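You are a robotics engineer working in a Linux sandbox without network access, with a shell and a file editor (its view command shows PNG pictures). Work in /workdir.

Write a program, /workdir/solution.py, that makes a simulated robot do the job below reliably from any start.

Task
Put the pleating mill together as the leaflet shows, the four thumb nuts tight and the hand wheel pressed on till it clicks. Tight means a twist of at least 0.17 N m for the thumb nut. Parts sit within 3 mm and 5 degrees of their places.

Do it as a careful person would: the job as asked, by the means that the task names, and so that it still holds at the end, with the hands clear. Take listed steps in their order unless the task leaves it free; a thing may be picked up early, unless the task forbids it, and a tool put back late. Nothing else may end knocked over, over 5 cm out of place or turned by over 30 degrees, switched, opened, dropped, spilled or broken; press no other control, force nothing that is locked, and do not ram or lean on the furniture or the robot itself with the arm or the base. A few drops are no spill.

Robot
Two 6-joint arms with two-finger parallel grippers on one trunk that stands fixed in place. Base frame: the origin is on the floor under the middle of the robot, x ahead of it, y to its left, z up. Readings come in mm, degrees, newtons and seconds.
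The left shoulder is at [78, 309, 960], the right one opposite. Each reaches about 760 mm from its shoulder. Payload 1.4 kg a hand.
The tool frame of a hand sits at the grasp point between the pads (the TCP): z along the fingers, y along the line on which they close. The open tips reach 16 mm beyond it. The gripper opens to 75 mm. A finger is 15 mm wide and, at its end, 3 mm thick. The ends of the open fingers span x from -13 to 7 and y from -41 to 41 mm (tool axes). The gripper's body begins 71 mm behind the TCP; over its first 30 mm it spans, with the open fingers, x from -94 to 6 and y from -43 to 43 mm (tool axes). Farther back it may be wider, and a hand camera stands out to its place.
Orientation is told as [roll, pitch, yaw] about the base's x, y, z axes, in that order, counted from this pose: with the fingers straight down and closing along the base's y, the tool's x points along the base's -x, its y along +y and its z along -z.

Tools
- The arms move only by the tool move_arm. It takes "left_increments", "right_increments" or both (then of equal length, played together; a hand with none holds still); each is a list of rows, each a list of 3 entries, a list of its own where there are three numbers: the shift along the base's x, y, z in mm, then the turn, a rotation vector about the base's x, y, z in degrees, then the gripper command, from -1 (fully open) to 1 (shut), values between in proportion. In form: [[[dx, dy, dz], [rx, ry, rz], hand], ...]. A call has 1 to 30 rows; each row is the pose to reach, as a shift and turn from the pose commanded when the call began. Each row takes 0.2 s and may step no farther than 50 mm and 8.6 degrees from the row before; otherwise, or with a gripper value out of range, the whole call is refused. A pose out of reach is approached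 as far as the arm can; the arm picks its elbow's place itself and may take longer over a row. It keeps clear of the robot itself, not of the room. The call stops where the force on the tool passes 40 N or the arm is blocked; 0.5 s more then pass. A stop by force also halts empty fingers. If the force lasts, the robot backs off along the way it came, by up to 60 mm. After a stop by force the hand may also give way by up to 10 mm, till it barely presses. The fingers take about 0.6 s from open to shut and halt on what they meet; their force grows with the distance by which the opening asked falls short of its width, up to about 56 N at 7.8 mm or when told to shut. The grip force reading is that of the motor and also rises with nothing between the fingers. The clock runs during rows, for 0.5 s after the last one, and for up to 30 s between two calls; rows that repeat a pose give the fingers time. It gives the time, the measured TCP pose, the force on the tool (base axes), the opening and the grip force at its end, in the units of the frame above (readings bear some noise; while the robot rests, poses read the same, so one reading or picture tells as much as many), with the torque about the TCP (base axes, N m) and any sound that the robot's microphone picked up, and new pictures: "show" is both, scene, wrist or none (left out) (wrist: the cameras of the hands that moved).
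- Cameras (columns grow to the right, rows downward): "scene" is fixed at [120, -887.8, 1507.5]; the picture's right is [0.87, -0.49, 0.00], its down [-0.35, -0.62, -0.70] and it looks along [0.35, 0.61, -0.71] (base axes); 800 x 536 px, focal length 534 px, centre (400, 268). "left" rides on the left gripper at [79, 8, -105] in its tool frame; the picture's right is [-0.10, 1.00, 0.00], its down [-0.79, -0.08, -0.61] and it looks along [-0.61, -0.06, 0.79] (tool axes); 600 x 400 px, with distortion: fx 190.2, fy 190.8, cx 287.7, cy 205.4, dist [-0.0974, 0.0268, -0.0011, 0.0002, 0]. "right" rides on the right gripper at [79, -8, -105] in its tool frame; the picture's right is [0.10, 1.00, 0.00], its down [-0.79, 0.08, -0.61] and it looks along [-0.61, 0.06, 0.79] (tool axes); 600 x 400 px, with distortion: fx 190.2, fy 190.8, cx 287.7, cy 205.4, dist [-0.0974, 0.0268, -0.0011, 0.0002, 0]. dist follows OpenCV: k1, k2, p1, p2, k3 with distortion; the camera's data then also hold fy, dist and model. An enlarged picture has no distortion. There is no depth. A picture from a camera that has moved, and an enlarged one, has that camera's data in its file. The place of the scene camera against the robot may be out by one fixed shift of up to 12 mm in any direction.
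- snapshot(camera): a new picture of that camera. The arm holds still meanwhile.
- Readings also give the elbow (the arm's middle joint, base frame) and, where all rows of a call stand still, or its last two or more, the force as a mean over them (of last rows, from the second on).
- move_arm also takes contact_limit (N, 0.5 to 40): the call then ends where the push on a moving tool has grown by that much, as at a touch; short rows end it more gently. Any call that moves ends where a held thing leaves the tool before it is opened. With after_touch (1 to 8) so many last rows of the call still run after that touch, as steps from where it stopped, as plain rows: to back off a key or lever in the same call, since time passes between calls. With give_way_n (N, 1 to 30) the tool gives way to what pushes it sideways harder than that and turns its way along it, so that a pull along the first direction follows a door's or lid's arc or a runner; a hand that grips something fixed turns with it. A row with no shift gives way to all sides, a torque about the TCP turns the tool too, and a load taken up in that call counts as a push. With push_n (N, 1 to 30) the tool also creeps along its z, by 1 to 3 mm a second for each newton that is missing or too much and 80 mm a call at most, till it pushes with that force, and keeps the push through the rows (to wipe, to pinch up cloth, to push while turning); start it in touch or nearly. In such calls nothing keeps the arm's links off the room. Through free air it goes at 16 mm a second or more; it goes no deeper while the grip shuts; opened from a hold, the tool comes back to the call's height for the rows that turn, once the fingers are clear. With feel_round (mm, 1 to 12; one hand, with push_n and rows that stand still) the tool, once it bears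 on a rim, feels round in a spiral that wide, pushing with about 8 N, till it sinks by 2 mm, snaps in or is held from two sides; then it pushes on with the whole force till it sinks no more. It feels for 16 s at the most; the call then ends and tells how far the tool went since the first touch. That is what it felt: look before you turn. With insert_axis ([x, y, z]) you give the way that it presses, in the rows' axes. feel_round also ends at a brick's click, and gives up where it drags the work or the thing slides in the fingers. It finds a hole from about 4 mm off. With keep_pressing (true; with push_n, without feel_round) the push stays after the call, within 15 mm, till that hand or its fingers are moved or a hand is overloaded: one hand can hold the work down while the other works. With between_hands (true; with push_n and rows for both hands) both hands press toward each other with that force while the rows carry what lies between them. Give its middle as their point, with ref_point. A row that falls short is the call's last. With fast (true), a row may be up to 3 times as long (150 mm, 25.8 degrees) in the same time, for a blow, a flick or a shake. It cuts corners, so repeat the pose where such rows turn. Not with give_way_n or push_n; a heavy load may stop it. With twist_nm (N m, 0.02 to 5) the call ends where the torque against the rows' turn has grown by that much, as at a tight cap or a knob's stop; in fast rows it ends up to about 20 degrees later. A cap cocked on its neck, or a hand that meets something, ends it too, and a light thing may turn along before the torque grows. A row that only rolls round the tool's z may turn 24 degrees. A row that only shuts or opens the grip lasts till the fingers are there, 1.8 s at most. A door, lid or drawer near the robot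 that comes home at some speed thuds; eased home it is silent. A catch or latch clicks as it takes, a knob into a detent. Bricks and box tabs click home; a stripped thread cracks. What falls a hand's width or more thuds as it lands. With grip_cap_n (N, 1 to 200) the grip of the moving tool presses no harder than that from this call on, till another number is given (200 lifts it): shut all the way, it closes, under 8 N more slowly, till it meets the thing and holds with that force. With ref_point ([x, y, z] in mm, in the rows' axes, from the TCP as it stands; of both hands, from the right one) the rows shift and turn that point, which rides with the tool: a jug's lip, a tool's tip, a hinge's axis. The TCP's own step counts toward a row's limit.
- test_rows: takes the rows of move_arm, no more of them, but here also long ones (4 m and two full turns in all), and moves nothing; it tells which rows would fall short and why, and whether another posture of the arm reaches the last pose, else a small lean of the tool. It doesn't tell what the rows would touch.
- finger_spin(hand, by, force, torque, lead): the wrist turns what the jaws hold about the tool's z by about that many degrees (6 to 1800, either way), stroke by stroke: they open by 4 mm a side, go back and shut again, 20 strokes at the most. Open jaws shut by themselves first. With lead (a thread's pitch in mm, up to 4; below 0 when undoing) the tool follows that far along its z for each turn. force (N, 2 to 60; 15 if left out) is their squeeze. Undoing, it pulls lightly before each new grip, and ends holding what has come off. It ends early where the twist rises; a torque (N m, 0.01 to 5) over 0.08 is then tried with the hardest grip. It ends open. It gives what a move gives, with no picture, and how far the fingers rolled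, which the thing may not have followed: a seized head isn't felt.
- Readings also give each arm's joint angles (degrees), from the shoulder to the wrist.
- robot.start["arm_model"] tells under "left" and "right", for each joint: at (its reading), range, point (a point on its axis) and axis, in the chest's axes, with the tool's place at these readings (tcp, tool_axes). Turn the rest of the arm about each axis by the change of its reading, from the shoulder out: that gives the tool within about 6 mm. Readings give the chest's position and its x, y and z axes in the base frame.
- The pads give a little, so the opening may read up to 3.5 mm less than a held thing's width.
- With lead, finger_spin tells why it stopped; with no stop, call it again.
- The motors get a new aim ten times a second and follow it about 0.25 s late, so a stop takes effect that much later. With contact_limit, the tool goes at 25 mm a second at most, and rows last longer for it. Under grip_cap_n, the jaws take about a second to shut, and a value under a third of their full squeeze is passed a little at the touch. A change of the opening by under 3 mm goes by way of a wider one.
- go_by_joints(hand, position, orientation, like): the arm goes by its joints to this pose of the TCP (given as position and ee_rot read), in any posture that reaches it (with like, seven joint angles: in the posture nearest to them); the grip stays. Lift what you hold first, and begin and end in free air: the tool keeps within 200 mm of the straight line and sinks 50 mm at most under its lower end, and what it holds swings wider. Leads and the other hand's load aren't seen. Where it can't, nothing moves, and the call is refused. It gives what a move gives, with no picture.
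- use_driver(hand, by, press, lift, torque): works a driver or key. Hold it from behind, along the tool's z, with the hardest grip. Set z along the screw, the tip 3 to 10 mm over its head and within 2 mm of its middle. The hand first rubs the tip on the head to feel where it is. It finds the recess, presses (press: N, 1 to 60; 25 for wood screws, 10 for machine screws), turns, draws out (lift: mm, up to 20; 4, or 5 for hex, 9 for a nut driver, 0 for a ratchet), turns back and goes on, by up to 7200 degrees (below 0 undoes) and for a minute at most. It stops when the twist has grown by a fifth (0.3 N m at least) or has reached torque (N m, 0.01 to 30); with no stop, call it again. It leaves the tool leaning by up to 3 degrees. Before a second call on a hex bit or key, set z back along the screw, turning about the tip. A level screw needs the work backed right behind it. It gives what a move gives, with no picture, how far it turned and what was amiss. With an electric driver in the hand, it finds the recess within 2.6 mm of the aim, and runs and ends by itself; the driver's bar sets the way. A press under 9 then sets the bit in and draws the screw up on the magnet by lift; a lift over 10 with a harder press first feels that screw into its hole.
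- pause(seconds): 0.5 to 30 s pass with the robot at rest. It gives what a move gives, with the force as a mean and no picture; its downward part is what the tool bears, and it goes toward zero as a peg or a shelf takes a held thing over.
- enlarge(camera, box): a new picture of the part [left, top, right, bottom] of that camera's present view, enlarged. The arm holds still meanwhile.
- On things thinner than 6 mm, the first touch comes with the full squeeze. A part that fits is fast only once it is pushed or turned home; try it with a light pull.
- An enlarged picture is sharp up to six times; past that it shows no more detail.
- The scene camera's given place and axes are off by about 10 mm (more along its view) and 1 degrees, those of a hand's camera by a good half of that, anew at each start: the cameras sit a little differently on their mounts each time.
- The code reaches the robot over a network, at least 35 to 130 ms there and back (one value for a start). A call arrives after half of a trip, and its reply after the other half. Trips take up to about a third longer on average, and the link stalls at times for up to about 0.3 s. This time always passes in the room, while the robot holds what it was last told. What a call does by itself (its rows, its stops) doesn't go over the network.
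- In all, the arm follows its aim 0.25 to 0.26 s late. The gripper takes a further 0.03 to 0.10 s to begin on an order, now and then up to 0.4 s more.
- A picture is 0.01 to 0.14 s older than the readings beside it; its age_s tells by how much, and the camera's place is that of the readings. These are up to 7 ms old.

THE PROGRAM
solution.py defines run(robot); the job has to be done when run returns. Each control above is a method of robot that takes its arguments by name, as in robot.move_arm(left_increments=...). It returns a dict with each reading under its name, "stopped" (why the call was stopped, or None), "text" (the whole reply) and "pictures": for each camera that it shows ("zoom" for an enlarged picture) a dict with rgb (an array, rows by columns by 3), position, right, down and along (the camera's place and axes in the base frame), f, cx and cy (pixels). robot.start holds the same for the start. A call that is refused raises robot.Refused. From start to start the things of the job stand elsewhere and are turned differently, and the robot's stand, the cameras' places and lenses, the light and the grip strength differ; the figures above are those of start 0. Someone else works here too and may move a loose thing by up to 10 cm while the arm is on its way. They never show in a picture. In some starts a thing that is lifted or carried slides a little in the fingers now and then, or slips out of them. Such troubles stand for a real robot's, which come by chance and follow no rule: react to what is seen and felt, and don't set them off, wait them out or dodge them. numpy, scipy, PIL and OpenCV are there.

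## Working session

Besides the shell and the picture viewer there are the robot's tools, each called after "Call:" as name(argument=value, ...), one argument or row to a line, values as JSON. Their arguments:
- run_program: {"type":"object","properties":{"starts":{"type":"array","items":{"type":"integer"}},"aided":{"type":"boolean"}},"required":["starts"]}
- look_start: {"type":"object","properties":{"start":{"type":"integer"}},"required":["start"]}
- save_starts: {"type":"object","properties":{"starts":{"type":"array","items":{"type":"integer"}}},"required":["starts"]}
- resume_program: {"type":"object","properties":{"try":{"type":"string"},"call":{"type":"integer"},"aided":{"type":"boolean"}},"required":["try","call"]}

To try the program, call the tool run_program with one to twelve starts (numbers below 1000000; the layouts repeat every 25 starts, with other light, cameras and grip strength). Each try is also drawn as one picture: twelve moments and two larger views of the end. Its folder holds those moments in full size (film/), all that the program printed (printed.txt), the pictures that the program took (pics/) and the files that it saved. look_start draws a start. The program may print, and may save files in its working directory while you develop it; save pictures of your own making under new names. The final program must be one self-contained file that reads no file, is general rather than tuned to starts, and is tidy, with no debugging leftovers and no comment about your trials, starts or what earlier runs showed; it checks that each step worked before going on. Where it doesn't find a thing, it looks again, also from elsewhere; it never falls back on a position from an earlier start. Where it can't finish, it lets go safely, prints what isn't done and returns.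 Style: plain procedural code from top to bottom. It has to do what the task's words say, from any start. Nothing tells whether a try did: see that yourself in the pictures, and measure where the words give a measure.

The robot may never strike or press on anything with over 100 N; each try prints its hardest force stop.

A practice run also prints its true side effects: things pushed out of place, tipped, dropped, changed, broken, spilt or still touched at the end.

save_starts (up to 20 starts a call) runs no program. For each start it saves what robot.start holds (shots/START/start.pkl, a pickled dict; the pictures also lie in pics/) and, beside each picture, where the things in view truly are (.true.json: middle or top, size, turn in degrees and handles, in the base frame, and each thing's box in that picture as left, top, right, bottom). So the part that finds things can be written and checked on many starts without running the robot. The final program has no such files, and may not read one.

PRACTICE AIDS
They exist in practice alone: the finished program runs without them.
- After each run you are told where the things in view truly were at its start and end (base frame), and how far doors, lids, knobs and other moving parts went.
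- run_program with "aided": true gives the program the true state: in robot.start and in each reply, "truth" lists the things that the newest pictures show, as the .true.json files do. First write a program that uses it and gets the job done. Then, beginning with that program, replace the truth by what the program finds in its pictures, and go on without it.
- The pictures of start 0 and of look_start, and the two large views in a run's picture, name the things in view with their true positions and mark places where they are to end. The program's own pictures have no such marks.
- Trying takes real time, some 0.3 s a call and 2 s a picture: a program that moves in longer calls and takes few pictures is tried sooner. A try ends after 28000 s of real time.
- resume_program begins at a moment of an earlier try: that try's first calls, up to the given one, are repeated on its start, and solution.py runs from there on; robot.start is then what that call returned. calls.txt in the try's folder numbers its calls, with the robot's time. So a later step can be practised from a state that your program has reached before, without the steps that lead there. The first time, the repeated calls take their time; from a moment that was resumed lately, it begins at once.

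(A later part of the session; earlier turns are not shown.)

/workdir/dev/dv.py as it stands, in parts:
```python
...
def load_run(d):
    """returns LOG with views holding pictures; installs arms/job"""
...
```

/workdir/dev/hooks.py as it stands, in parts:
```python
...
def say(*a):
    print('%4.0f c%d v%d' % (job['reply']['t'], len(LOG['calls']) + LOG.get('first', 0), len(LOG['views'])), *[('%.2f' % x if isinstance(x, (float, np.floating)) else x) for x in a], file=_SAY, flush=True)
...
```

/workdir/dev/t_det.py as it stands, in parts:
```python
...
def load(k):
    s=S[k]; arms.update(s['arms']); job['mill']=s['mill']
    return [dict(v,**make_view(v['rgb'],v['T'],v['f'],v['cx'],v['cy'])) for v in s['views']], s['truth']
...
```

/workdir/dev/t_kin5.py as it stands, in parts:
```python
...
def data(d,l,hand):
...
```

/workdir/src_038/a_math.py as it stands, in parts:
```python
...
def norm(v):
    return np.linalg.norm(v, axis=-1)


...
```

Call:
run_program(
  starts=[316,318,300,307,310,304,302,305],
)

```text
start 316: the program ran to its end; ended at 1774 s after 1130 calls; force stops 0; side effects: none; picture: runs/042_start316/film.png
truly, at the start (base frame, mm): steel roller middle [560.0, -223.0, 743.0], turned 18.0 degrees; brass roller middle [614.0, -203.0, 745.0], turned 13.0 degrees; slotted cheek middle [698.0, 349.0, 749.0], turned -60.0 degrees; pressure bar middle [642.0, 144.0, 726.0], turned -50.0 degrees; side guide middle [440.0, 329.0, 728.0], turned 10.0 degrees; slotted cheek middle [367.0, 254.0, 749.0], turned 73.0 degrees; pressure bar middle [386.0, -102.0, 726.0], turned 38.0 degrees; side guide middle [441.0, 435.0, 728.0], turned -82.0 degrees; feed block middle [538.0, 159.0, 738.0], turned -113.0 degrees; catch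 tray middle [547.0, -378.0, 731.0], turned 152.0 degrees; top plate middle [366.0, -219.0, 732.0], turned -75.0 degrees; die spring middle [342.0, 16.0, 730.0], turned 35.0 degrees; die spring middle [672.0, 202.0, 730.0], turned -76.0 degrees; die spring middle [478.0, 227.0, 730.0], turned 126.0 degrees; die spring middle [373.0, 201.0, 730.0], turned 36.0 degrees; hand wheel middle [497.0, -230.0, 747.0], turned 125.0 degrees
truly, at the end (base frame, mm): steel roller middle [505.0, 14.0, 756.0], turned 0.0 degrees; brass roller middle [505.0, 20.0, 782.0], turned 171.0 degrees; slotted cheek middle [505.0, -23.0, 761.0], turned -90.0 degrees; pressure bar middle [505.0, -23.0, 795.0], turned -90.0 degrees; side guide middle [461.0, -3.0, 776.0], turned 90.0 degrees; slotted cheek middle [505.0, 63.0, 761.0], turned 90.0 degrees; pressure bar middle [505.0, 63.0, 795.0], turned 90.0 degrees; side guide middle [461.0, 43.0, 776.0], turned -90.0 degrees; feed block middle [461.0, 20.0, 750.0], turned -90.0 degrees; catch tray middle [553.0, 20.0, 743.0], turned 90.0 degrees; top plate middle [505.0, 19.0, 834.0], turned -90.0 degrees; die spring middle [531.0, -23.0, 811.0], turned 79.0 degrees; die spring middle [478.0, -23.0, 811.0], turned -65.0 degrees; die spring middle [479.0, 63.0, 811.0], turned 64.0 degrees; die spring middle [531.0, 63.0, 811.0], turned -25.0 degrees; hand wheel middle [505.0, -45.0, 756.0], turned 0.0 degrees
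The mill is put together: the nuts are tight and the wheel has clicked on.
wall 2250 cpu 161 views 357

start 318: the program ran to its end; ended at 1753 s after 1159 calls; force stops 0; side effects: none; picture: runs/042_start318/film.png
truly, at the start (base frame, mm): steel roller middle [528.0, -250.0, 743.0], turned 3.0 degrees; brass roller middle [585.0, -245.0, 745.0], turned -2.0 degrees; slotted cheek middle [632.0, 129.0, 749.0], turned 75.0 degrees; pressure bar middle [462.0, 349.0, 726.0], turned 56.0 degrees; side guide middle [587.0, 235.0, 728.0], turned -89.0 degrees; slotted cheek middle [672.0, -100.0, 749.0], turned 95.0 degrees; pressure bar middle [664.0, 45.0, 726.0], turned -151.0 degrees; side guide middle [616.0, 305.0, 728.0], turned -4.0 degrees; feed block middle [432.0, 174.0, 738.0], turned 173.0 degrees; catch tray middle [486.0, -365.0, 731.0], turned 96.0 degrees; top plate middle [373.0, -268.0, 732.0], turned -83.0 degrees; die spring middle [350.0, 17.0, 730.0], turned -117.0 degrees; die spring middle [428.0, 230.0, 730.0], turned 160.0 degrees; die spring middle [562.0, 367.0, 730.0], turned -78.0 degrees; die spring middle [530.0, 172.0, 730.0], turned -162.0 degrees; hand wheel middle [465.0, -240.0, 747.0], turned 109.0 degrees
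truly, at the end (base frame, mm): steel roller middle [506.0, 14.0, 756.0], turned -180.0 degrees; brass roller middle [506.0, 20.0, 782.0], turned 1.0 degrees; slotted cheek middle [506.0, 63.0, 761.0], turned 90.0 degrees; pressure bar middle [505.0, 63.0, 795.0], turned 90.0 degrees; side guide middle [461.0, 42.0, 776.0], turned -90.0 degrees; slotted cheek middle [506.0, -23.0, 761.0], turned 90.0 degrees; pressure bar middle [505.0, -23.0, 795.0], turned -90.0 degrees; side guide middle [461.0, -3.0, 776.0], turned -90.0 degrees; feed block middle [461.0, 20.0, 750.0], turned -90.0 degrees; catch tray middle [553.0, 20.0, 743.0], turned 91.0 degrees; top plate middle [506.0, 20.0, 834.0], turned -90.0 degrees; die spring middle [531.0, -23.0, 811.0], turned -56.0 degrees; die spring middle [531.0, 63.0, 811.0], turned 83.0 degrees; die spring middle [479.0, 63.0, 811.0], turned 47.0 degrees; die spring middle [479.0, -23.0, 811.0], turned -101.0 degrees; hand wheel middle [506.0, -45.0, 756.0], turned -180.0 degrees
The mill is put together: the nuts are tight and the wheel has clicked on.
wall 2382 cpu 150 views 355

start 300: the program ran to its end; ended at 1776 s after 1161 calls; force stops 0; side effects: none; picture: runs/042_start300/film.png
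truly, at the start (base frame, mm): steel roller middle [501.0, -353.0, 743.0], turned -16.0 degrees; brass roller middle [557.0, -366.0, 745.0], turned -21.0 degrees; slotted cheek middle [637.0, -11.0, 749.0], turned -7.0 degrees; pressure bar middle [405.0, 146.0, 726.0], turned -106.0 degrees; side guide middle [538.0, 26.0, 728.0], turned 81.0 degrees; slotted cheek middle [667.0, -287.0, 749.0], turned -125.0 degrees; pressure bar middle [534.0, 195.0, 726.0], turned 101.0 degrees; side guide middle [496.0, -46.0, 728.0], turned 127.0 degrees; feed block middle [630.0, 142.0, 738.0], turned 72.0 degrees; catch tray middle [523.0, -493.0, 731.0], turned 77.0 degrees; top plate middle [452.0, -626.0, 732.0], turned -73.0 degrees; die spring middle [386.0, 17.0, 730.0], turned -152.0 degrees; die spring middle [403.0, 99.0, 730.0], turned -146.0 degrees; die spring middle [427.0, -217.0, 730.0], turned 162.0 degrees; die spring middle [453.0, 198.0, 730.0], turned 54.0 degrees; hand wheel middle [445.0, -323.0, 747.0], turned 91.0 degrees
truly, at the end (base frame, mm): steel roller middle [556.0, -188.0, 756.0], turned 4.0 degrees; brass roller middle [555.0, -180.0, 782.0], turned 0.0 degrees; slotted cheek middle [555.0, -224.0, 761.0], turned -90.0 degrees; pressure bar middle [554.0, -137.0, 795.0], turned -90.0 degrees; side guide middle [511.0, -204.0, 776.0], turned 90.0 degrees; slotted cheek middle [556.0, -137.0, 761.0], turned -90.0 degrees; pressure bar middle [554.0, -224.0, 795.0], turned 90.0 degrees; side guide middle [511.0, -157.0, 776.0], turned 90.0 degrees; feed block middle [511.0, -180.0, 750.0], turned -90.0 degrees; catch tray middle [602.0, -180.0, 743.0], turned -91.0 degrees; top plate middle [555.0, -181.0, 834.0], turned -90.0 degrees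; die spring middle [529.0, -138.0, 811.0], turned -113.0 degrees; die spring middle [581.0, -137.0, 811.0], turned 114.0 degrees; die spring middle [581.0, -223.0, 811.0], turned -129.0 degrees; die spring middle [529.0, -224.0, 811.0], turned 35.0 degrees; hand wheel middle [555.0, -247.0, 756.0], turned 0.0 degrees
The mill is put together: the nuts are tight and the wheel has clicked on.
wall 2247 cpu 148 views 356

start 307: the program ran to its end; ended at 1839 s after 1229 calls; force stops 0; side effects: none; picture: runs/042_start307/film.png
truly, at the start (base frame, mm): steel roller middle [552.0, -288.0, 743.0], turned -12.0 degrees; brass roller middle [608.0, -298.0, 745.0], turned -17.0 degrees; slotted cheek middle [605.0, -54.0, 749.0], turned -9.0 degrees; pressure bar middle [692.0, 8.0, 726.0], turned -156.0 degrees; side guide middle [362.0, 163.0, 728.0], turned -15.0 degrees; slotted cheek middle [457.0, 212.0, 749.0], turned -153.0 degrees; pressure bar middle [672.0, -146.0, 726.0], turned -125.0 degrees; side guide middle [656.0, 173.0, 728.0], turned -105.0 degrees; feed block middle [627.0, 280.0, 738.0], turned 32.0 degrees; catch tray middle [381.0, -361.0, 731.0], turned 89.0 degrees; top plate middle [600.0, -473.0, 732.0], turned 96.0 degrees; die spring middle [400.0, 234.0, 730.0], turned 161.0 degrees; die spring middle [344.0, -187.0, 730.0], turned -9.0 degrees; die spring middle [513.0, 107.0, 730.0], turned -133.0 degrees; die spring middle [571.0, 156.0, 730.0], turned 100.0 degrees; hand wheel middle [494.0, -262.0, 747.0], turned 94.0 degrees
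truly, at the end (base frame, mm): steel roller middle [505.0, -86.0, 756.0], turned 0.0 degrees; brass roller middle [505.0, -80.0, 782.0], turned -180.0 degrees; slotted cheek middle [505.0, -124.0, 761.0], turned 90.0 degrees; pressure bar middle [505.0, -124.0, 795.0], turned -90.0 degrees; side guide middle [461.0, -57.0, 776.0], turned 90.0 degrees; slotted cheek middle [505.0, -37.0, 761.0], turned -90.0 degrees; pressure bar middle [504.0, -38.0, 795.0], turned -90.0 degrees; side guide middle [461.0, -103.0, 776.0], turned -91.0 degrees; feed block middle [462.0, -80.0, 750.0], turned 90.0 degrees; catch tray middle [553.0, -80.0, 743.0], turned -92.0 degrees; top plate middle [504.0, -81.0, 834.0], turned 90.0 degrees; die spring middle [479.0, -37.0, 811.0], turned 90.0 degrees; die spring middle [531.0, -37.0, 811.0], turned 51.0 degrees; die spring middle [531.0, -124.0, 811.0], turned 147.0 degrees; die spring middle [479.0, -123.0, 811.0], turned -21.0 degrees; hand wheel middle [505.0, -145.0, 756.0], turned 180.0 degrees
The mill is put together: the nuts are tight and the wheel has clicked on.
wall 2301 cpu 147 views 390

start 310: the program ran to its end; ended at 1664 s after 1072 calls; force stops 0; side effects: none; picture: runs/042_start310/film.png
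truly, at the start (base frame, mm): steel roller middle [449.0, -244.0, 743.0], turned 7.0 degrees; brass roller middle [506.0, -234.0, 745.0], turned 2.0 degrees; slotted cheek middle [403.0, 16.0, 749.0], turned -71.0 degrees; pressure bar middle [663.0, 86.0, 726.0], turned 177.0 degrees; side guide middle [453.0, 110.0, 728.0], turned -164.0 degrees; slotted cheek middle [380.0, 146.0, 749.0], turned 167.0 degrees; pressure bar middle [465.0, 284.0, 726.0], turned -59.0 degrees; side guide middle [432.0, 215.0, 728.0], turned 145.0 degrees; feed block middle [664.0, 174.0, 738.0], turned -104.0 degrees; catch tray middle [673.0, -155.0, 731.0], turned 5.0 degrees; top plate middle [542.0, -418.0, 732.0], turned 110.0 degrees; die spring middle [542.0, 106.0, 730.0], turned -64.0 degrees; die spring middle [566.0, 183.0, 730.0], turned -19.0 degrees; die spring middle [378.0, -127.0, 730.0], turned 169.0 degrees; die spring middle [353.0, 72.0, 730.0], turned 123.0 degrees; hand wheel middle [386.0, -239.0, 747.0], turned 114.0 degrees
truly, at the end (base frame, mm): steel roller middle [505.0, -87.0, 756.0], turned 179.0 degrees; brass roller middle [505.0, -80.0, 782.0], turned 178.0 degrees; slotted cheek middle [505.0, -37.0, 761.0], turned -90.0 degrees; pressure bar middle [505.0, -123.0, 795.0], turned 90.0 degrees; side guide middle [461.0, -103.0, 776.0], turned -91.0 degrees; slotted cheek middle [505.0, -123.0, 761.0], turned 90.0 degrees; pressure bar middle [504.0, -37.0, 795.0], turned -90.0 degrees; side guide middle [461.0, -57.0, 776.0], turned 90.0 degrees; feed block middle [461.0, -80.0, 750.0], turned -90.0 degrees; catch tray middle [552.0, -80.0, 743.0], turned 90.0 degrees; top plate middle [504.0, -80.0, 834.0], turned 90.0 degrees; die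 spring middle [479.0, -36.0, 811.0], turned -13.0 degrees; die spring middle [479.0, -123.0, 811.0], turned 18.0 degrees; die spring middle [531.0, -37.0, 811.0], turned 177.0 degrees; die spring middle [531.0, -123.0, 811.0], turned -88.0 degrees; hand wheel middle [504.0, -146.0, 756.0], turned 179.0 degrees
The mill is put together: the nuts are tight and the wheel has clicked on.
wall 2121 cpu 144 views 337

start 304: the program ran to its end; ended at 1721 s after 1104 calls; force stops 0; side effects: none; picture: runs/042_start304/film.png
truly, at the start (base frame, mm): steel roller middle [559.0, -219.0, 743.0], turned 6.0 degrees; brass roller middle [616.0, -211.0, 745.0], turned 1.0 degrees; slotted cheek middle [430.0, 259.0, 749.0], turned -82.0 degrees; pressure bar middle [433.0, 182.0, 726.0], turned 129.0 degrees; side guide middle [487.0, 322.0, 728.0], turned -118.0 degrees; slotted cheek middle [360.0, 14.0, 749.0], turned 106.0 degrees; pressure bar middle [610.0, 137.0, 726.0], turned 160.0 degrees; side guide middle [536.0, 205.0, 728.0], turned 15.0 degrees; feed block middle [596.0, 384.0, 738.0], turned 58.0 degrees; catch tray middle [644.0, -71.0, 731.0], turned 102.0 degrees; top plate middle [397.0, -276.0, 732.0], turned -177.0 degrees; die spring middle [436.0, 413.0, 730.0], turned -149.0 degrees; die spring middle [473.0, -93.0, 730.0], turned 159.0 degrees; die spring middle [708.0, 136.0, 730.0], turned -22.0 degrees; die spring middle [603.0, 205.0, 730.0], turned 70.0 degrees; hand wheel middle [496.0, -212.0, 747.0], turned 112.0 degrees
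truly, at the end (base frame, mm): steel roller middle [506.0, 13.0, 756.0], turned 30.0 degrees; brass roller middle [506.0, 21.0, 782.0], turned 180.0 degrees; slotted cheek middle [506.0, -23.0, 761.0], turned -90.0 degrees; pressure bar middle [505.0, 63.0, 795.0], turned 90.0 degrees; side guide middle [461.0, 43.0, 776.0], turned -90.0 degrees; slotted cheek middle [505.0, 63.0, 761.0], turned 90.0 degrees; pressure bar middle [506.0, -23.0, 795.0], turned 90.0 degrees; side guide middle [461.0, -3.0, 776.0], turned 90.0 degrees; feed block middle [461.0, 20.0, 750.0], turned 90.0 degrees; catch tray middle [552.0, 20.0, 743.0], turned 90.0 degrees; top plate middle [505.0, 19.0, 834.0], turned -90.0 degrees; die spring middle [531.0, 63.0, 811.0], turned -146.0 degrees; die spring middle [531.0, -23.0, 811.0], turned 85.0 degrees; die spring middle [479.0, -23.0, 811.0], turned -53.0 degrees; die spring middle [479.0, 63.0, 811.0], turned -30.0 degrees; hand wheel middle [506.0, -46.0, 756.0], turned 0.0 degrees
The mill is put together: the nuts are tight and the wheel has clicked on.
wall 2120 cpu 156 views 346

start 302: the program ran to its end; ended at 685 s after 426 calls; force stops 0; side effects: none; picture: runs/042_start302/film.png
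truly, at the start (base frame, mm): steel roller middle [556.0, -385.0, 743.0], turned 9.0 degrees; brass roller middle [612.0, -373.0, 745.0], turned 4.0 degrees; slotted cheek middle [357.0, -249.0, 749.0], turned -86.0 degrees; pressure bar middle [346.0, -162.0, 726.0], turned 47.0 degrees; side guide middle [626.0, -6.0, 728.0], turned 20.0 degrees; slotted cheek middle [393.0, -62.0, 749.0], turned 60.0 degrees; pressure bar middle [703.0, -88.0, 726.0], turned 16.0 degrees; side guide middle [477.0, 208.0, 728.0], turned -123.0 degrees; feed block middle [479.0, 35.0, 738.0], turned -139.0 degrees; catch tray middle [602.0, -589.0, 731.0], turned 78.0 degrees; top plate middle [410.0, -562.0, 732.0], turned -28.0 degrees; die spring middle [455.0, -36.0, 730.0], turned 98.0 degrees; die spring middle [527.0, 102.0, 730.0], turned 115.0 degrees; die spring middle [382.0, 5.0, 730.0], turned 175.0 degrees; die spring middle [340.0, 88.0, 730.0], turned -164.0 degrees; hand wheel middle [493.0, -382.0, 747.0], turned 115.0 degrees
truly, at the end (base frame, mm): steel roller middle [506.0, -188.0, 756.0], turned -180.0 degrees; brass roller middle [505.0, -180.0, 782.0], turned 0.0 degrees; slotted cheek middle [505.0, -137.0, 761.0], turned -90.0 degrees; pressure bar middle [504.0, -137.0, 795.0], turned 90.0 degrees; side guide middle [461.0, -204.0, 776.0], turned 90.0 degrees; slotted cheek middle [506.0, -223.0, 761.0], turned 90.0 degrees; pressure bar middle [672.0, -100.0, 726.0], turned 19.0 degrees; side guide middle [461.0, -157.0, 776.0], turned 90.0 degrees; feed block middle [461.0, -181.0, 750.0], turned 90.0 degrees; catch tray middle [552.0, -179.0, 743.0], turned -90.0 degrees; top plate middle [410.0, -562.0, 732.0], turned -28.0 degrees; die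 spring middle [455.0, -36.0, 730.0], turned 98.0 degrees; die spring middle [527.0, 102.0, 730.0], turned 115.0 degrees; die spring middle [382.0, 5.0, 730.0], turned 175.0 degrees; die spring middle [340.0, 88.0, 730.0], turned -164.0 degrees; hand wheel middle [492.0, -381.0, 747.0], turned -178.0 degrees
Not done: pressure bar, spring, spring, spring, spring, top plate, thumb nut, thumb nut, thumb nut, thumb nut, hand wheel
wall 882 cpu 105 views 166

start 305: the program ran to its end; ended at 599 s after 275 calls; force stops 0; side effects: none; picture: runs/042_start305/film.png
truly, at the start (base frame, mm): steel roller middle [547.0, -386.0, 743.0], turned -14.0 degrees; brass roller middle [603.0, -398.0, 745.0], turned -19.0 degrees; slotted cheek middle [666.0, -57.0, 749.0], turned -180.0 degrees; pressure bar middle [556.0, 7.0, 726.0], turned -1.0 degrees; side guide middle [416.0, 218.0, 728.0], turned 173.0 degrees; slotted cheek middle [614.0, 68.0, 749.0], turned 91.0 degrees; pressure bar middle [499.0, 143.0, 726.0], turned -38.0 degrees; side guide middle [515.0, 249.0, 728.0], turned -26.0 degrees; feed block middle [597.0, 181.0, 738.0], turned -24.0 degrees; catch tray middle [551.0, -547.0, 731.0], turned 85.0 degrees; top plate middle [373.0, -540.0, 732.0], turned -97.0 degrees; die spring middle [459.0, -15.0, 730.0], turned -176.0 degrees; die spring middle [481.0, -260.0, 730.0], turned 101.0 degrees; die spring middle [354.0, 160.0, 730.0], turned -179.0 degrees; die spring middle [399.0, 60.0, 730.0], turned -59.0 degrees; hand wheel middle [490.0, -358.0, 747.0], turned 92.0 degrees
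truly, at the end (base frame, mm): steel roller middle [547.0, -386.0, 743.0], turned -14.0 degrees; brass roller middle [603.0, -398.0, 745.0], turned -19.0 degrees; slotted cheek middle [666.0, -57.0, 749.0], turned -180.0 degrees; pressure bar middle [556.0, 7.0, 726.0], turned -1.0 degrees; side guide middle [416.0, 218.0, 728.0], turned 173.0 degrees; slotted cheek middle [505.0, -87.0, 761.0], turned -89.0 degrees; pressure bar middle [499.0, 143.0, 726.0], turned -38.0 degrees; side guide middle [515.0, 249.0, 728.0], turned -26.0 degrees; feed block middle [597.0, 181.0, 738.0], turned -24.0 degrees; catch tray middle [551.0, -547.0, 731.0], turned 85.0 degrees; top plate middle [373.0, -540.0, 732.0], turned -97.0 degrees; die spring middle [459.0, -15.0, 730.0], turned -176.0 degrees; die spring middle [481.0, -260.0, 730.0], turned 101.0 degrees; die spring middle [354.0, 160.0, 730.0], turned -179.0 degrees; die spring middle [399.0, 60.0, 730.0], turned -59.0 degrees; hand wheel middle [490.0, -358.0, 747.0], turned 92.0 degrees
Not found: cheek
Not done: cheek, steel roller, brass roller, feed block, side guide, side guide, tray, pressure bar, pressure bar, spring, spring, spring, spring, top plate, thumb nut, thumb nut, thumb nut, thumb nut, hand wheel
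wall 957 cpu 351 views 158
```

```bash
cd /workdir && cd runs/042_start302 && grep -v ' down \| mill \| held ' say.txt | tail -32 | cut -c1-230
```

```text
 552 c350 v138 lifted [-1.22 -0.4  27.  ]
 564 c359 v143 line up [-1.83  1.05 -0.31 -0.14  0.27  0.21] 2.06
 568 c363 v145 lay [0] [-1.98 -1.04  0.76] [ 0.11 -0.15 -0.15] 32.40
 570 c364 v145 opened [-0.51  0.31  3.34]
 574 c368 v147 SITS tray [ 4.36 -0.59  3.28 -0.08 -6.06  0.43] 0.50 106
 574 c368 v147 PUSH tray right [-9.81  1.32  0.  ] [ 595.3  -190.49  764.37] 20.00 21.71 1.65 0.00
 582 c373 v149 SITS tray [ 4.77 -0.53  2.98 -0.75 -5.12  0.45] 0.51 135
 590 c377 v149 pushed [ 4.82 -0.73  1.04]
 594 c382 v151 SITS tray [-0.34  1.17 -0.34 -0.05  0.62  0.06] 0.51 124
 594 c382 v151 MARK pressure bar
 594 c382 v151 PLAN pressure bar right True 7.94 18.00 [25.12  0.   20.96] [(array([ 330.43, -145.29,  740.35]), 4, 93), (array([ 482.73, -137.98,  809.96]), 4, 45)] [38. 26.]
 601 c384 v152 recheck pressure bar [ 0.53 -2.4  -2.33 -0.03  0.02  0.1 ] 0.81 [0.81 1.   1.  ]
 604 c386 v153 recheck pressure bar [-0.46  0.32  0.08 -0.04  0.05 -0.32] 0.75 [0.75 1.   1.  ]
 610 c389 v153 at grasp [ 0.12 -0.09  0.01  0.38  0.11  0.09] [-1.5, 0.3, 3.2]
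 611 c390 v153 shut 17.50 52.90
 613 c391 v153 lifted [ 0.49 -0.2  27.84]
 621 c399 v158 line up [ 0.2  -0.3   0.9  -0.09 -0.24 -0.02] 0.38
 623 c400 v158 lower 35.00 [ 1.22 -0.75 35.97  0.12 -0.43 -0.01] [-9.4, -3.7, -2.6]
 625 c401 v158 lower 16.75 [ 1.65  0.06 18.5   0.22 -0.52  0.1 ] [1.5, 0.0, -0.7]
 626 c402 v158 lower -1.50 [ 1.75 -0.01  0.09  0.32 -0.51  0.01] [0.5, 0.2, -0.1]
 626 c404 v160 IN pressure bar [ 1.7  -0.2   0.51  0.44 -0.72 -0.01] True 0.00
 628 c405 v160 opened [-0.01 -0.77  0.33]
 631 c409 v162 SITS pressure bar [-0.03  0.28 -1.05 -0.1  -0.1   0.09] 0.61 118
 631 c409 v162 MARK pressure bar
 631 c409 v162 PUSH pressure bar right [-61.83 -20.06   0.  ] [723.71 -87.86 736.49] 46.00 3.64 -9.76 0.00
 643 c412 v163 recheck pressure bar [ 0.95 -4.13 -2.69  0.02 -0.01 -0.08] 0.70 [0.7 1.  1. ]
 653 c415 v163 pushed [7.27 1.72 8.63]
 657 c417 v163 forget pressure bar [ 645.81 -109.17  716.48]
 663 c420 v164 candidate pressure bar [ 673.6  -103.79  719.91] 0.64
 663 c421 v165 confirm pressure bar [ 674.23 -103.19  718.92] (0, 0, 1) 108.32 0.54 [0.35 1.   0.7 ]
 663 c421 v165 PLAN pressure bar right False 28.89 70.00 [ 0.   -4.28 19.76] [(array([ 670.8 , -105.74,  738.69]), 40, 7), (array([375.14, -76.28, 739.76]), 40, 95)] [75. 75.]
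 672 c424 v166 recheck pressure bar [ 0.74 -1.99 -1.76 -0.01 -0.01 -0.13] 0.66 [0.66 1.   1.  ]
```

```bash
cd /workdir/runs/042_start305 && grep -v ' down \| held ' say.txt | grep -i 'cheek\|mount\|base\|sighting\| mill \[5' | head -70 | cut -c1-200
```

```text
   2 c3 v2 mount left [-3.04  2.91  4.89  0.18  0.34 -0.01] 0.79
   5 c6 v4 mount right [10.85 -1.7  -0.04 -0.14  0.39 -0.36] 0.80
   8 c9 v5 base 0.51 (array([ 512.  , -134.87,  734.88]), array([-0.44, -1.41, -3.23]))
  11 c12 v6 sighting right 0.55 [ 0.62 -0.62 -1.26  0.48  0.69 -0.28]
  17 c15 v7 sighting right 0.52 [-2.06 -0.3  -2.53 -0.4   0.61  0.05]
  24 c18 v8 sighting right 0.50 [ 0.9   1.28  0.17  0.08 -0.   -0.15]
  32 c21 v9 sighting right 0.52 [ 1.62 -1.86  1.08  0.08  0.22 -0.08]
  37 c24 v10 sighting right 0.52 [-1.8  -0.24 -1.91 -0.33  0.   -0.21]
  46 c28 v11 sighting left 0.65 [  4.85 -11.82   7.65  -0.84  -1.32  -1.54]
  53 c31 v12 sighting left 0.63 [-0.94 -0.08  2.79 -0.3   0.15  0.04]
  60 c34 v13 sighting left 0.61 [ 0.63  1.66 -3.92  0.19 -0.01  0.31]
  66 c37 v14 sighting left 0.61 [ 0.01  0.    0.17  0.3   0.11 -0.02]
  72 c40 v15 sighting left 0.57 [-0.43  0.87 -0.39 -0.28 -0.02 -0.06]
  81 c50 v22 candidate cheek [614.23  65.25 719.83] 0.38
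  81 c51 v23 confirm cheek [614.01  64.99 719.4 ] (0, 0, 1) 1.46 0.37 [0.39 1.   0.95]
  81 c51 v23 candidate cheek [664.83 -59.27 719.8 ] 0.26
  81 c52 v24 confirm cheek [665.61 -59.16 719.28] (0, 0, 1) 90.34 0.25 [0.3  1.   0.84]
  81 c52 v24 candidate cheek [664.94 -59.2  719.73] 0.26
  81 c53 v25 confirm cheek [665.8  -59.13 719.13] (0, 0, 1) 90.34 0.25 [0.3  1.   0.84]
  81 c53 v25 candidate cheek [664.81 -59.23 719.82] 0.26
  81 c54 v26 confirm cheek [665.59 -59.19 719.29] (0, 0, 1) 90.38 0.25 [0.29 1.   0.84]
 109 c71 v37 candidate cheek [464.95  98.39 719.98] 0.20
 109 c72 v38 confirm cheek [468.69 102.94 719.93] (0, 0, 1) 52.39 0.17 [0.18 1.   0.97]
 121 c79 v42 candidate cheek [656.16 -50.7  720.  ] 0.18
 121 c80 v43 confirm cheek [655.17 -49.95 719.99] (0, 0, 1) 91.73 0.28 [0.32 0.76 0.86]
 127 c83 v44 candidate cheek [658.3  -49.82 719.72] 0.27
 127 c84 v45 confirm cheek [657.96 -50.09 719.39] (0, 0, 1) 89.66 0.20 [0.29 1.   0.69]
 127 c84 v45 candidate cheek [658.23 -49.76 719.78] 0.27
 127 c85 v46 confirm cheek [657.98 -50.1  719.39] (0, 0, 1) 89.66 0.20 [0.29 1.   0.69]
 127 c85 v46 candidate cheek [658.31 -49.83 719.72] 0.27
 127 c86 v47 confirm cheek [658.05 -50.11 719.34] (0, 0, 1) 89.69 0.20 [0.29 1.   0.7 ]
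 134 c89 v48 candidate cheek [741.09 -24.25 720.03] 0.24
 134 c90 v49 confirm cheek [735.08 -18.35 720.02] (0, 0, 1) 139.68 0.15 [0.19 0.98 0.78]
 134 c90 v49 candidate cheek [735.41 -18.35 720.09] 0.21
 134 c91 v50 confirm cheek [734.97 -17.92 720.08] (0, 0, 1) 140.68 0.15 [0.19 0.98 0.78]
 134 c91 v50 candidate cheek [736.54 -19.24 719.85] 0.21
 134 c92 v51 confirm cheek [734.87 -18.79 719.82] (0, 0, 1) 139.26 0.16 [0.2  0.98 0.78]
 134 c92 v51 candidate cheek [741.3  -23.07 720.11] 0.20
 134 c93 v52 confirm cheek [737.95 -22.66 720.1 ] (0, 0, 1) 136.58 0.14 [0.19 1.   0.73]
 134 c93 v52 candidate cheek [727.5  -10.21 719.83] 0.19
 134 c94 v53 confirm cheek [726.63  -8.11 719.8 ] (0, 0, 1) 134.53 0.13 [0.19 0.94 0.69]
 134 c94 v53 candidate cheek [546.04 492.4  719.93] 0.18
 134 c95 v54 confirm cheek [546.13 492.27 719.99] (0, 0, 1) -0.49 0.22 [0.32 1.   0.69]
 141 c98 v55 candidate cheek [544.42 483.23 720.08] 0.32
 141 c99 v56 confirm cheek [545.36 484.91 720.1 ] (0, 0, 1) 86.43 0.20 [0.23 0.67 0.87]
 141 c99 v56 candidate cheek [513.05 500.06 719.9 ] 0.24
 141 c100 v57 confirm cheek [516.85 503.04 719.82] (0, 0, 1) 76.86 0.18 [0.22 1.   0.82]
 141 c100 v57 candidate cheek [541.11 513.88 720.  ] 0.24
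 141 c101 v58 confirm cheek [538.71 512.3  720.  ] (0, 0, 1) 127.95 0.18 [0.24 0.96 0.75]
 141 c101 v58 candidate cheek [541.34 484.24 719.95] 0.22
 141 c102 v59 confirm cheek [544.81 484.02 719.93] (0, 0, 1) 89.10 0.24 [0.32 0.66 0.74]
 141 c102 v59 candidate cheek [432.93 331.85 720.01] 0.21
 141 c103 v60 confirm cheek [437.19 331.85 720.01] (0, 0, 1) -0.65 0.11 [0.15 1.   0.74]
 141 c103 v60 candidate cheek [509.19 464.28 719.98] 0.20
 141 c104 v61 confirm cheek [508.46 464.22 719.88] (0, 0, 1) 89.51 0.14 [0.15 0.76 0.91]
 141 c104 v61 candidate cheek [523.06 463.77 720.05] 0.20
 141 c105 v62 confirm cheek [522.91 464.18 720.03] (0, 0, 1) 86.87 0.15 [0.2  0.66 0.79]
 141 c105 v62 candidate cheek [509.   463.8  720.07] 0.20
 141 c106 v63 confirm cheek [507.23 464.23 720.05] (0, 0, 1) 87.66 0.15 [0.16 0.77 0.91]
 141 c106 v63 candidate cheek [437.27 331.78 720.02] 0.19
 141 c107 v64 confirm cheek [437.25 332.07 720.01] (0, 0, 1) -0.64 0.12 [0.15 1.   0.75]
 150 c110 v65 candidate cheek [ 362.52 -156.33  719.96] 0.23
 150 c111 v66 confirm cheek [ 364.17 -155.18  719.96] (0, 0, 1) 103.82 0.11 [0.12 1.   0.98]
 150 c111 v66 candidate cheek [ 462.64 -233.1   720.06] 0.18
 150 c112 v67 confirm cheek [ 461.53 -231.91  720.05] (0, 0, 1) 123.25 0.14 [0.16 0.98 0.87]
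 168 c119 v69 candidate cheek [662.41 -66.35 719.77] 0.24
 168 c120 v70 confirm cheek [662.42 -65.86 719.52] (0, 0, 1) 90.32 0.18 [0.21 1.   0.85]
 168 c120 v70 candidate cheek [662.28 -66.51 719.9 ] 0.24
 168 c121 v71 confirm cheek [662.46 -65.84 719.58] (0, 0, 1) 90.33 0.18 [0.21 1.   0.85]
 168 c121 v71 candidate cheek [662.15 -66.61 719.98] 0.23
```

```bash
cd /workdir && cat dev/show.py dev/dv.py && python dev/show.py 042_start305 22 23 24 43 45 70
```

```text
"""python dev/show.py RUN n n n ... [raw] : views with the last fits drawn (v numbers as in say.txt, i.e. 1-based)"""
exec(open('/workdir/dev/dv.py').read())
d=glob.glob('/workdir/runs/%s*'%sys.argv[1])[0]; L=load_run(d); ims=[]
for a in sys.argv[2:]:
    if not a.isdigit(): continue
    v=get_view(L,int(a)-1); last={}
    for name,T,s,T0 in v.get('fits',[]): last[name]=T
    img=draw(v,[] if 'raw' in sys.argv else [(SHAPES[k],T) for k,T in last.items()],sc=2)
    cv2.putText(img,a,(8,40),0,1.3,(255,0,0),3); ims.append(img)
n=len(ims); save(ims,1 if n==1 else 2 if n<=4 else 3,W=(1000,660) if n==1 else (660,440) if n<=4 else (480,320))
import sys, pickle, glob, time
import numpy as np
np.set_printoptions(precision=2,suppress=True,linewidth=200)
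for f in sorted(glob.glob('/workdir/src/[a-y]_*.py')): exec(compile(open(f).read(),f,'exec'))
from PIL import Image
def picview(p,T=None):
    if T is None:
        R=np.c_[p['right'],p['down'],p['along']]; u,_,v=np.linalg.svd(R); T=pose(p['position'],u@v)
    return make_view(p['rgb'],T,p['f'],p['cx'],p['cy'])
def draw(view,items,others=(),sc=2,img=None):
    if img is None: img=cv2.resize(view['rgb'],None,fx=sc,fy=sc,interpolation=cv2.INTER_CUBIC)
    for i,(sh,T) in enumerate(items):
        k=seen_edges(view,sh,T,list(others)+[it for j,it in enumerate(items) if j!=i])
        if not len(k): continue
        _,px,_=outline(view,sh['edges'][k],T)
        for u in (px+.5)*sc-.5: cv2.circle(img,(int(u[0]*16),int(u[1]*16)),14,[(0,255,0),(255,255,0),(0,255,255),(255,0,255)][i%4],-1,cv2.LINE_AA,4)
    return img
def crop(img,view,sh,T,sc=2,m=15):
    u=(project(view,apply(T,sh['corners']))+.5)*sc
    a=np.maximum(u.min(0)-m,0).astype(int); b=(u.max(0)+m).astype(int); return img[a[1]:max(b[1],a[1]+2),a[0]:max(b[0],a[0]+2)]
def save(ims,cols=2,out='/workdir/pics/m.png',W=None):
    ims=[m for m in ims if m.size]
    if W: ims=[cv2.resize(m,None,fx=min(W[0]/m.shape[1],W[1]/m.shape[0]),fy=min(W[0]/m.shape[1],W[1]/m.shape[0]),interpolation=cv2.INTER_AREA) for m in ims]
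    w=max(m.shape[1] for m in ims);h=max(m.shape[0] for m in ims)
    O=np.zeros((h*((len(ims)+cols-1)//cols),w*cols,3),'u1')
    for i,m in enumerate(ims): O[i//cols*h:i//cols*h+m.shape[0],i%cols*w:i%cols*w+m.shape[1]]=m
    Image.fromarray(O).save(out)
def fit_geo(build,G,names,obs,iters=5,reach=(4,3,2.5,2,2),spread=(20,20,20,10,10,10),verbose=True):
    """obs: list of [view,T,others]"""
    G=dict(G)
    for it in range(iters):
        rc=reach[min(it,len(reach)-1)]
        sh=build(G); dsh=[build({**G,n:G[n]+1e-3}) for n in names]
        A=np.eye(len(names))*1.0; b=np.zeros(len(names)); ss=[]
        for o in obs:
            v,T,others=o
            T,s,n=fit_shape([v],sh,T,np.array(spread,float),others,reaches=(rc,rc,rc)); o[1]=T; ss.append(s)
            k=seen_edges(v,sh,T,others)
            if len(k)<10: continue
            P,px,nr=outline(v,sh['edges'][k],T); gap,w=find_edges(v,px,nr,rc); w=w/(1+(gap/(.35*rc))**2)**2
            J=pixel_rates(v,P,nr,T)
            D=np.array([np.sum((outline(v,d['edges'][k],T)[1]-px)*nr,1)/1e-3 if len(d['edges'])==len(sh['edges']) else 0*gap for d in dsh]).T
            H=J.T@(J*w[:,None])+np.diag(1/np.square(spread)); Pm=lambda X: X-J@np.linalg.solve(H,J.T@(X*(w[:,None] if X.ndim>1 else w)))
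            D2=Pm(D); A+=D2.T@(D2*w[:,None]); b+=D2.T@(w*gap)
        d=np.linalg.solve(A,b)*1.3
        for n,x in zip(names,d): G[n]+=x
        if verbose and (it==iters-1): print('share %.3f'%np.mean(ss),{n:round(float(G[n]),2) for n in names})
    return G
def load_run(d):
    """returns LOG with views holding pictures; installs arms/job"""
    L=pickle.load(open(d+'/log.pkl','rb'))
    if 'arms' in L: arms.update(L['arms']); job.update(L['job'])
    else:
        a,j=pickle.loads(L['states'][max(L['states'])][1]); arms.update(a); job.update(j)
    for a in arms.values(): a.pop('skin',None)
    L['files']=sorted(glob.glob(d+'/pics/*_zoom.png'),key=lambda f:int(f.split('/')[-1].split('_')[0]))[-len(L['views']):]
    return L
def get_view(L,n,fresh=False):
    m=L['views'][n]; v=dict(m); v.update(make_view(np.array(Image.open(L['files'][n]).convert('RGB')),m['T'],m['f'],m['cx'],m['cy']))
    if fresh: return refresh(v)
    v['hand']=finger_things(v['tool'],v['opening'])+[(GRIPPER_BODY,v['tool'])]
    return v

def recal(L):
    """recalibrate an old log under the present model"""
    for h in HANDS:
        arms[h]['errors']=np.r_[arms[h]['errors'][:16],0,0,0]; arms[h]['shift']=np.zeros(3)
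    job['sightings']=[s for s in job['sightings'] if joints_for(s[0],chain(s[0],s[1])[0])[1]>22 or s[0]=='left']
    calibrate(); calibrate()
```

View /workdir/pics/m.png

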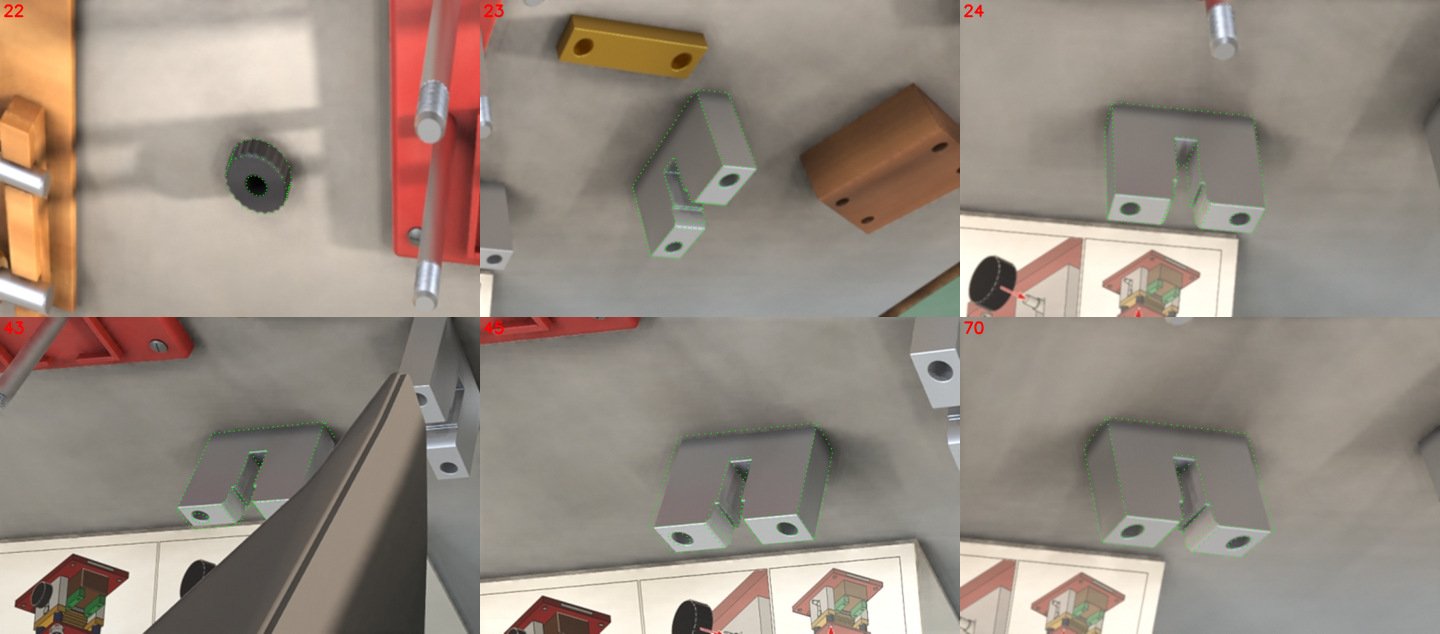

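```bash
cd /workdir && ls runs | wc -l && ls -d runs/*/ | sed 's/runs\///' | tr '\n' ' ' | cut -c1-2500; echo; ls shots | tr '\n' ' '; echo; ls runs/042_start305 | head -20; du -sh runs; df -h /workdir | tail -1; ls shots/5 shots/5/pics 2>/dev/null
```

```text
132
001_start0/ 003_start0/ 004_start0/ 005_start0/ 006_start0/ 006_start1/ 006_start10/ 006_start11/ 006_start2/ 006_start3/ 006_start4/ 006_start5/ 006_start6/ 006_start7/ 006_start8/ 006_start9/ 007_start1/ 007_start11/ 007_start4/ 007_start9/ 008_start1/ 009_start1/ 010_start1/ 010_start10/ 010_start4/ 010_start7/ 011_start4/ 012_start25/ 012_start26/ 012_start27/ 012_start28/ 012_start29/ 012_start30/ 012_start31/ 012_start32/ 012_start33/ 012_start34/ 012_start35/ 012_start36/ 013_start36/ 014_start36/ 015_start27/ 016_start27/ 017_start27/ 018_start27/ 019_start27/ 020_start27/ 021_start27/ 022_start26/ 022_start28/ 022_start29/ 022_start36/ 023_start29/ 024_start29/ 025_start29/ 026_start29/ 027_start29/ 028_start29/ 029_start29/ 030_start50/ 030_start52/ 030_start59/ 030_start61/ 031_start50/ 031_start54/ 031_start55/ 031_start61/ 032_start50/ 032_start61/ 032_start75/ 032_start86/ 033_start100/ 033_start111/ 033_start125/ 033_start136/ 033_start50/ 033_start61/ 033_start75/ 033_start86/ 034_start150/ 034_start161/ 034_start175/ 034_start186/ 034_start200/ 034_start211/ 034_start78/ 034_start79/ 035_start225/ 035_start236/ 035_start51/ 035_start53/ 035_start56/ 035_start57/ 035_start58/ 035_start60/ 036_start250/ 036_start251/ 036_start252/ 036_start254/ 036_start255/ 036_start257/ 036_start259/ 036_start260/ 037_start278/ 037_start281/ 037_start283/ 037_start284/ 038_start12/ 038_start13/ 038_start14/ 038_start15/ 038_start16/ 038_start17/ 038_start18/ 038_start19/ 039_start0/ 040_start14/ 040_start16/ 040_start25/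 040_start41/ 041_start16/ 041_start25/ 041_start41/ 041_start66/ 042_start300/ 042_start302/ 042_start304/ 042_start305/ 042_start307/ 042_start310/ 042_start316/ 042_start318/ 

0 1 10 11 2 3 4 5 6 7 8 9 
calls.txt
film
film.png
log.pkl
pics
printed.txt
say.txt
solution.py
3.8G	runs
/dev/vda        252G  5.2G   76G   7% /
shots/5:
pics
start.pkl

shots/5/pics:
000_left.json
000_left.png
000_left.true.json
000_right.json
000_right.png
000_right.true.json
000_scene.json
000_scene.png
000_scene.true.json
```

Call:
save_starts(
  starts=[12,13,14,15,16,17,18,19],
)

```text
shots/12: start.pkl, pics/000_scene.true.json, pics/000_right.true.json, pics/000_left.true.json
shots/13: start.pkl, pics/000_scene.true.json, pics/000_right.true.json, pics/000_left.true.json
shots/14: start.pkl, pics/000_scene.true.json, pics/000_right.true.json, pics/000_left.true.json
shots/15: start.pkl, pics/000_scene.true.json, pics/000_right.true.json, pics/000_left.true.json
shots/16: start.pkl, pics/000_scene.true.json, pics/000_right.true.json, pics/000_left.true.json
shots/17: start.pkl, pics/000_scene.true.json, pics/000_right.true.json, pics/000_left.true.json
shots/18: start.pkl, pics/000_scene.true.json, pics/000_right.true.json, pics/000_left.true.json
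shots/19: start.pkl, pics/000_scene.true.json, pics/000_right.true.json, pics/000_left.true.json
```

```bash
cd /workdir && head -c 700 shots/5/pics/000_scene.true.json; echo; cat > dev/t_scores.py <<'EOF'
import glob,re,json,numpy as np,collections
NAMES={'slotted cheek':'cheek','catch tray':'tray','die spring':'spring'}
def truth(start):
    out=[]
    for f in glob.glob('/workdir/shots/%d/pics/*.true.json'%(start%25)):
        j=json.load(open(f)); j=j if isinstance(j,list) else j.get('things',j)
        for t in j:
            p=t.get('middle') or t.get('top')
            out.append((NAMES.get(t['name'],t['name']),np.array(p)))
    return out
def confirms(pattern):
    for d in sorted(glob.glob('/workdir/runs/'+pattern)):
        start=int(d.split('start')[1]); tr=truth(start)
        try: lines=open(d+'/say.txt').read().split('\n')
        except: continue
        for l in lines:
            if ' MARK ' in l: break
            m=re.match(r'\s*\d+ c\d+ v(\d+) confirm ([a-z ]+) \[([^\]]*)\] (\([^)]*\) )?(\S+) (\S+) \[([^\]]*)\]',l)
            if m:
                p=np.array(m[3].split(),float); kind=m[2]
                near=min([np.hypot(*(q-p)[:2]) for k,q in tr if k==kind],default=np.nan)
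                yield d,int(m[1])-1,kind,p,near,float(m[6]),np.array(m[7].split(),float)
if __name__=='__main__':
    R=collections.defaultdict(list)
    for pat in ('03*','04*'):
        for d,n,kind,p,near,score,why in confirms(pat): R[kind].append((near,score,d))
    for k,v in R.items():
        t=sorted(s for n,s,d in v if n<16); f=sorted((s for n,s,d in v if n>=16),reverse=True); u=sorted(s for n,s,d in v if np.isnan(n))
        print(k,'true',len(t),t[:14],'median',np.median(t) if t else None,'| false',len(f),f[:8],'| unknown',len(u),u[:14])
EOF
python dev/t_scores.py
```

```text
{"time_s": 0.0, "things": [{"name": "steel roller", "centre": [547.0, -386.0, 743.0], "size": [25.0, 25.0, 121.0], "yaw": -14.0, "tilt": 90, "foot_top_z": [730.0, 756.0], "box": [431, 318, 446, 357]}, {"name": "brass roller", "centre": [603.0, -398.0, 745.0], "size": [25.0, 25.0, 106.0], "yaw": -19.0, "tilt": 90, "foot_top_z": [732.0, 758.0], "box": [456, 315, 472, 351]}, {"name": "slotted cheek", "centre": [666.0, -57.0, 749.0], "size": [18.0, 70.0, 58.0], "yaw": -180.0, "tilt": 0, "foot_top_z": [720.0, 777.0], "box": [417, 228, 435, 262]}, {"name": "pressure bar", "centre": [556.0, 7.0, 726.0], "size": [18.0, 70.0, 12.0], "yaw": -1.0, "tilt": 0, "foot_top_z": [720.0, 732.0], "box": [369, 2Traceback (most recent call last):
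  File "/workdir/dev/t_scores.py", line 26, in <module>
    for d,n,kind,p,near,score,why in confirms(pat): R[kind].append((near,score,d))
                                     ~~~~~~~~^^^^^
  File "/workdir/dev/t_scores.py", line 21, in confirms
    near=min([np.hypot(*(q-p)[:2]) for k,q in tr if k==kind],default=np.nan)
                         ~^~
TypeError: unsupported operand type(s) for -: 'NoneType' and 'float'
```

```bash
cd /workdir && sed -i "s/p=t.get('middle') or t.get('top')/p=t['centre']/" dev/t_scores.py && python dev/t_scores.py
```

```text
side guide true 145 [0.15, 0.38, 0.38, 0.4, 0.44, 0.45, 0.45, 0.45, 0.46, 0.46, 0.47, 0.47, 0.47, 0.48] median 0.63 | false 0 [] | unknown 0 []
pressure bar true 143 [0.0, 0.4, 0.41, 0.42, 0.42, 0.43, 0.43, 0.44, 0.45, 0.45, 0.47, 0.47, 0.48, 0.48] median 0.65 | false 59 [0.36, 0.31, 0.31, 0.3, 0.3, 0.29, 0.29, 0.28] | unknown 0 []
feed block true 73 [0.15, 0.45, 0.51, 0.52, 0.53, 0.55, 0.56, 0.57, 0.57, 0.58, 0.58, 0.61, 0.63, 0.65] median 0.72 | false 1 [0.19] | unknown 0 []
thumb nut true 0 [] median None | false 0 [] | unknown 330 [0.0, 0.01, 0.01, 0.03, 0.03, 0.04, 0.05, 0.06, 0.07, 0.1, 0.1, 0.1, 0.1, 0.12]
cheek true 190 [0.14, 0.16, 0.17, 0.18, 0.18, 0.18, 0.18, 0.18, 0.19, 0.2, 0.2, 0.2, 0.2, 0.2] median 0.43 | false 287 [0.3, 0.28, 0.27, 0.26, 0.25, 0.25, 0.25, 0.25] | unknown 0 []
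rack true 0 [] median None | false 0 [] | unknown 90 [0.09, 0.19, 0.2, 0.2, 0.2, 0.2, 0.21, 0.21, 0.22, 0.22, 0.23, 0.24, 0.25, 0.25]
tray true 74 [0.22, 0.26, 0.32, 0.34, 0.34, 0.35, 0.36, 0.37, 0.38, 0.38, 0.39, 0.39, 0.39, 0.39] median 0.46 | false 22 [0.17, 0.17, 0.17, 0.16, 0.15, 0.14, 0.14, 0.13] | unknown 0 []
top plate true 72 [0.41, 0.46, 0.47, 0.53, 0.53, 0.55, 0.56, 0.61, 0.66, 0.67, 0.71, 0.72, 0.74, 0.76] median 0.82 | false 7 [0.28, 0.28, 0.18, 0.18, 0.14, 0.14, 0.07] | unknown 0 []
spring true 288 [0.35, 0.42, 0.42, 0.43, 0.43, 0.44, 0.44, 0.45, 0.45, 0.45, 0.45, 0.45, 0.46, 0.46] median 0.58 | false 0 [] | unknown 0 []
```

```bash
cd /workdir && cat > dev/t_cheek.py <<'EOF'
exec(open('/workdir/dev/dv.py').read())
exec(open('/workdir/dev/t_scores.py').read().split("if __name__")[0])
kind=sys.argv[1]; data=[]; last=None
for pat in ('03[0-8]*','042*'):
    for d,n,k,p,near,score,why in confirms(pat):
        if k!=kind: continue
        if d!=last:
            try: L=load_run(d)
            except Exception as e: L=None
            last=d
        if L is None or n>=len(L['views']) or len(L['files'])!=len(L['views']): continue
        fits=[f for f in L['views'][n]['fits'] if f[0]==kind and norm(f[1][:3,3]-p)<0.1]
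        if not fits: continue
        m=L['views'][n]
        data.append(dict(run=d.split('/')[-1],n=n,file=L['files'][n],view={k:m[k] for k in ('T','f','cx','cy','tool','opening')},things=[(t['kind'],t['T']) for t in m['things']],T=fits[0][1],near=near,score=score,why=why))
pickle.dump(data,open('/workdir/dev/%s.pkl'%kind.replace(' ','_'),'wb')); print(kind,len(data),sum(x['near']<16 for x in data))
EOF
for k in cheek tray rack "thumb nut" "pressure bar"; do python dev/t_cheek.py "$k"; done; grep -h 'recheck cheek' runs/03[4-8]*/say.txt runs/042*/say.txt | sed 's/.*\] \([0-9.]*\) \[\(.*\)\]/\1 \2/' | sort -n | head -20 | tr '\n' ';'
```

```text
cheek 220 75
tray 34 24
rack 30 0
thumb nut 108 0
pressure bar 69 49
0.29 0.57 0.72 0.5 ;0.31 0.4  1.   0.77;0.33 0.44 1.   0.75;0.33 0.45 1.   0.73;0.33 0.57 0.71 0.58;0.34 0.44 1.   0.77;0.35 0.42 0.97 0.84;0.35 0.42 1.   0.84;0.36 0.41 0.93 0.88;0.36 0.41 0.98 0.87;0.37 0.41 0.96 0.91;0.37 0.43 1.   0.85;0.39 0.44 1.   0.9 ;0.40 0.44 1.   0.92;0.40 0.45 1.   0.89;0.40 0.46 0.97 0.87;0.40 0.46 1.   0.87;0.40 0.47 1.   0.85;0.40 0.58 1.   0.69;0.41 0.5  1.   0.83;
```

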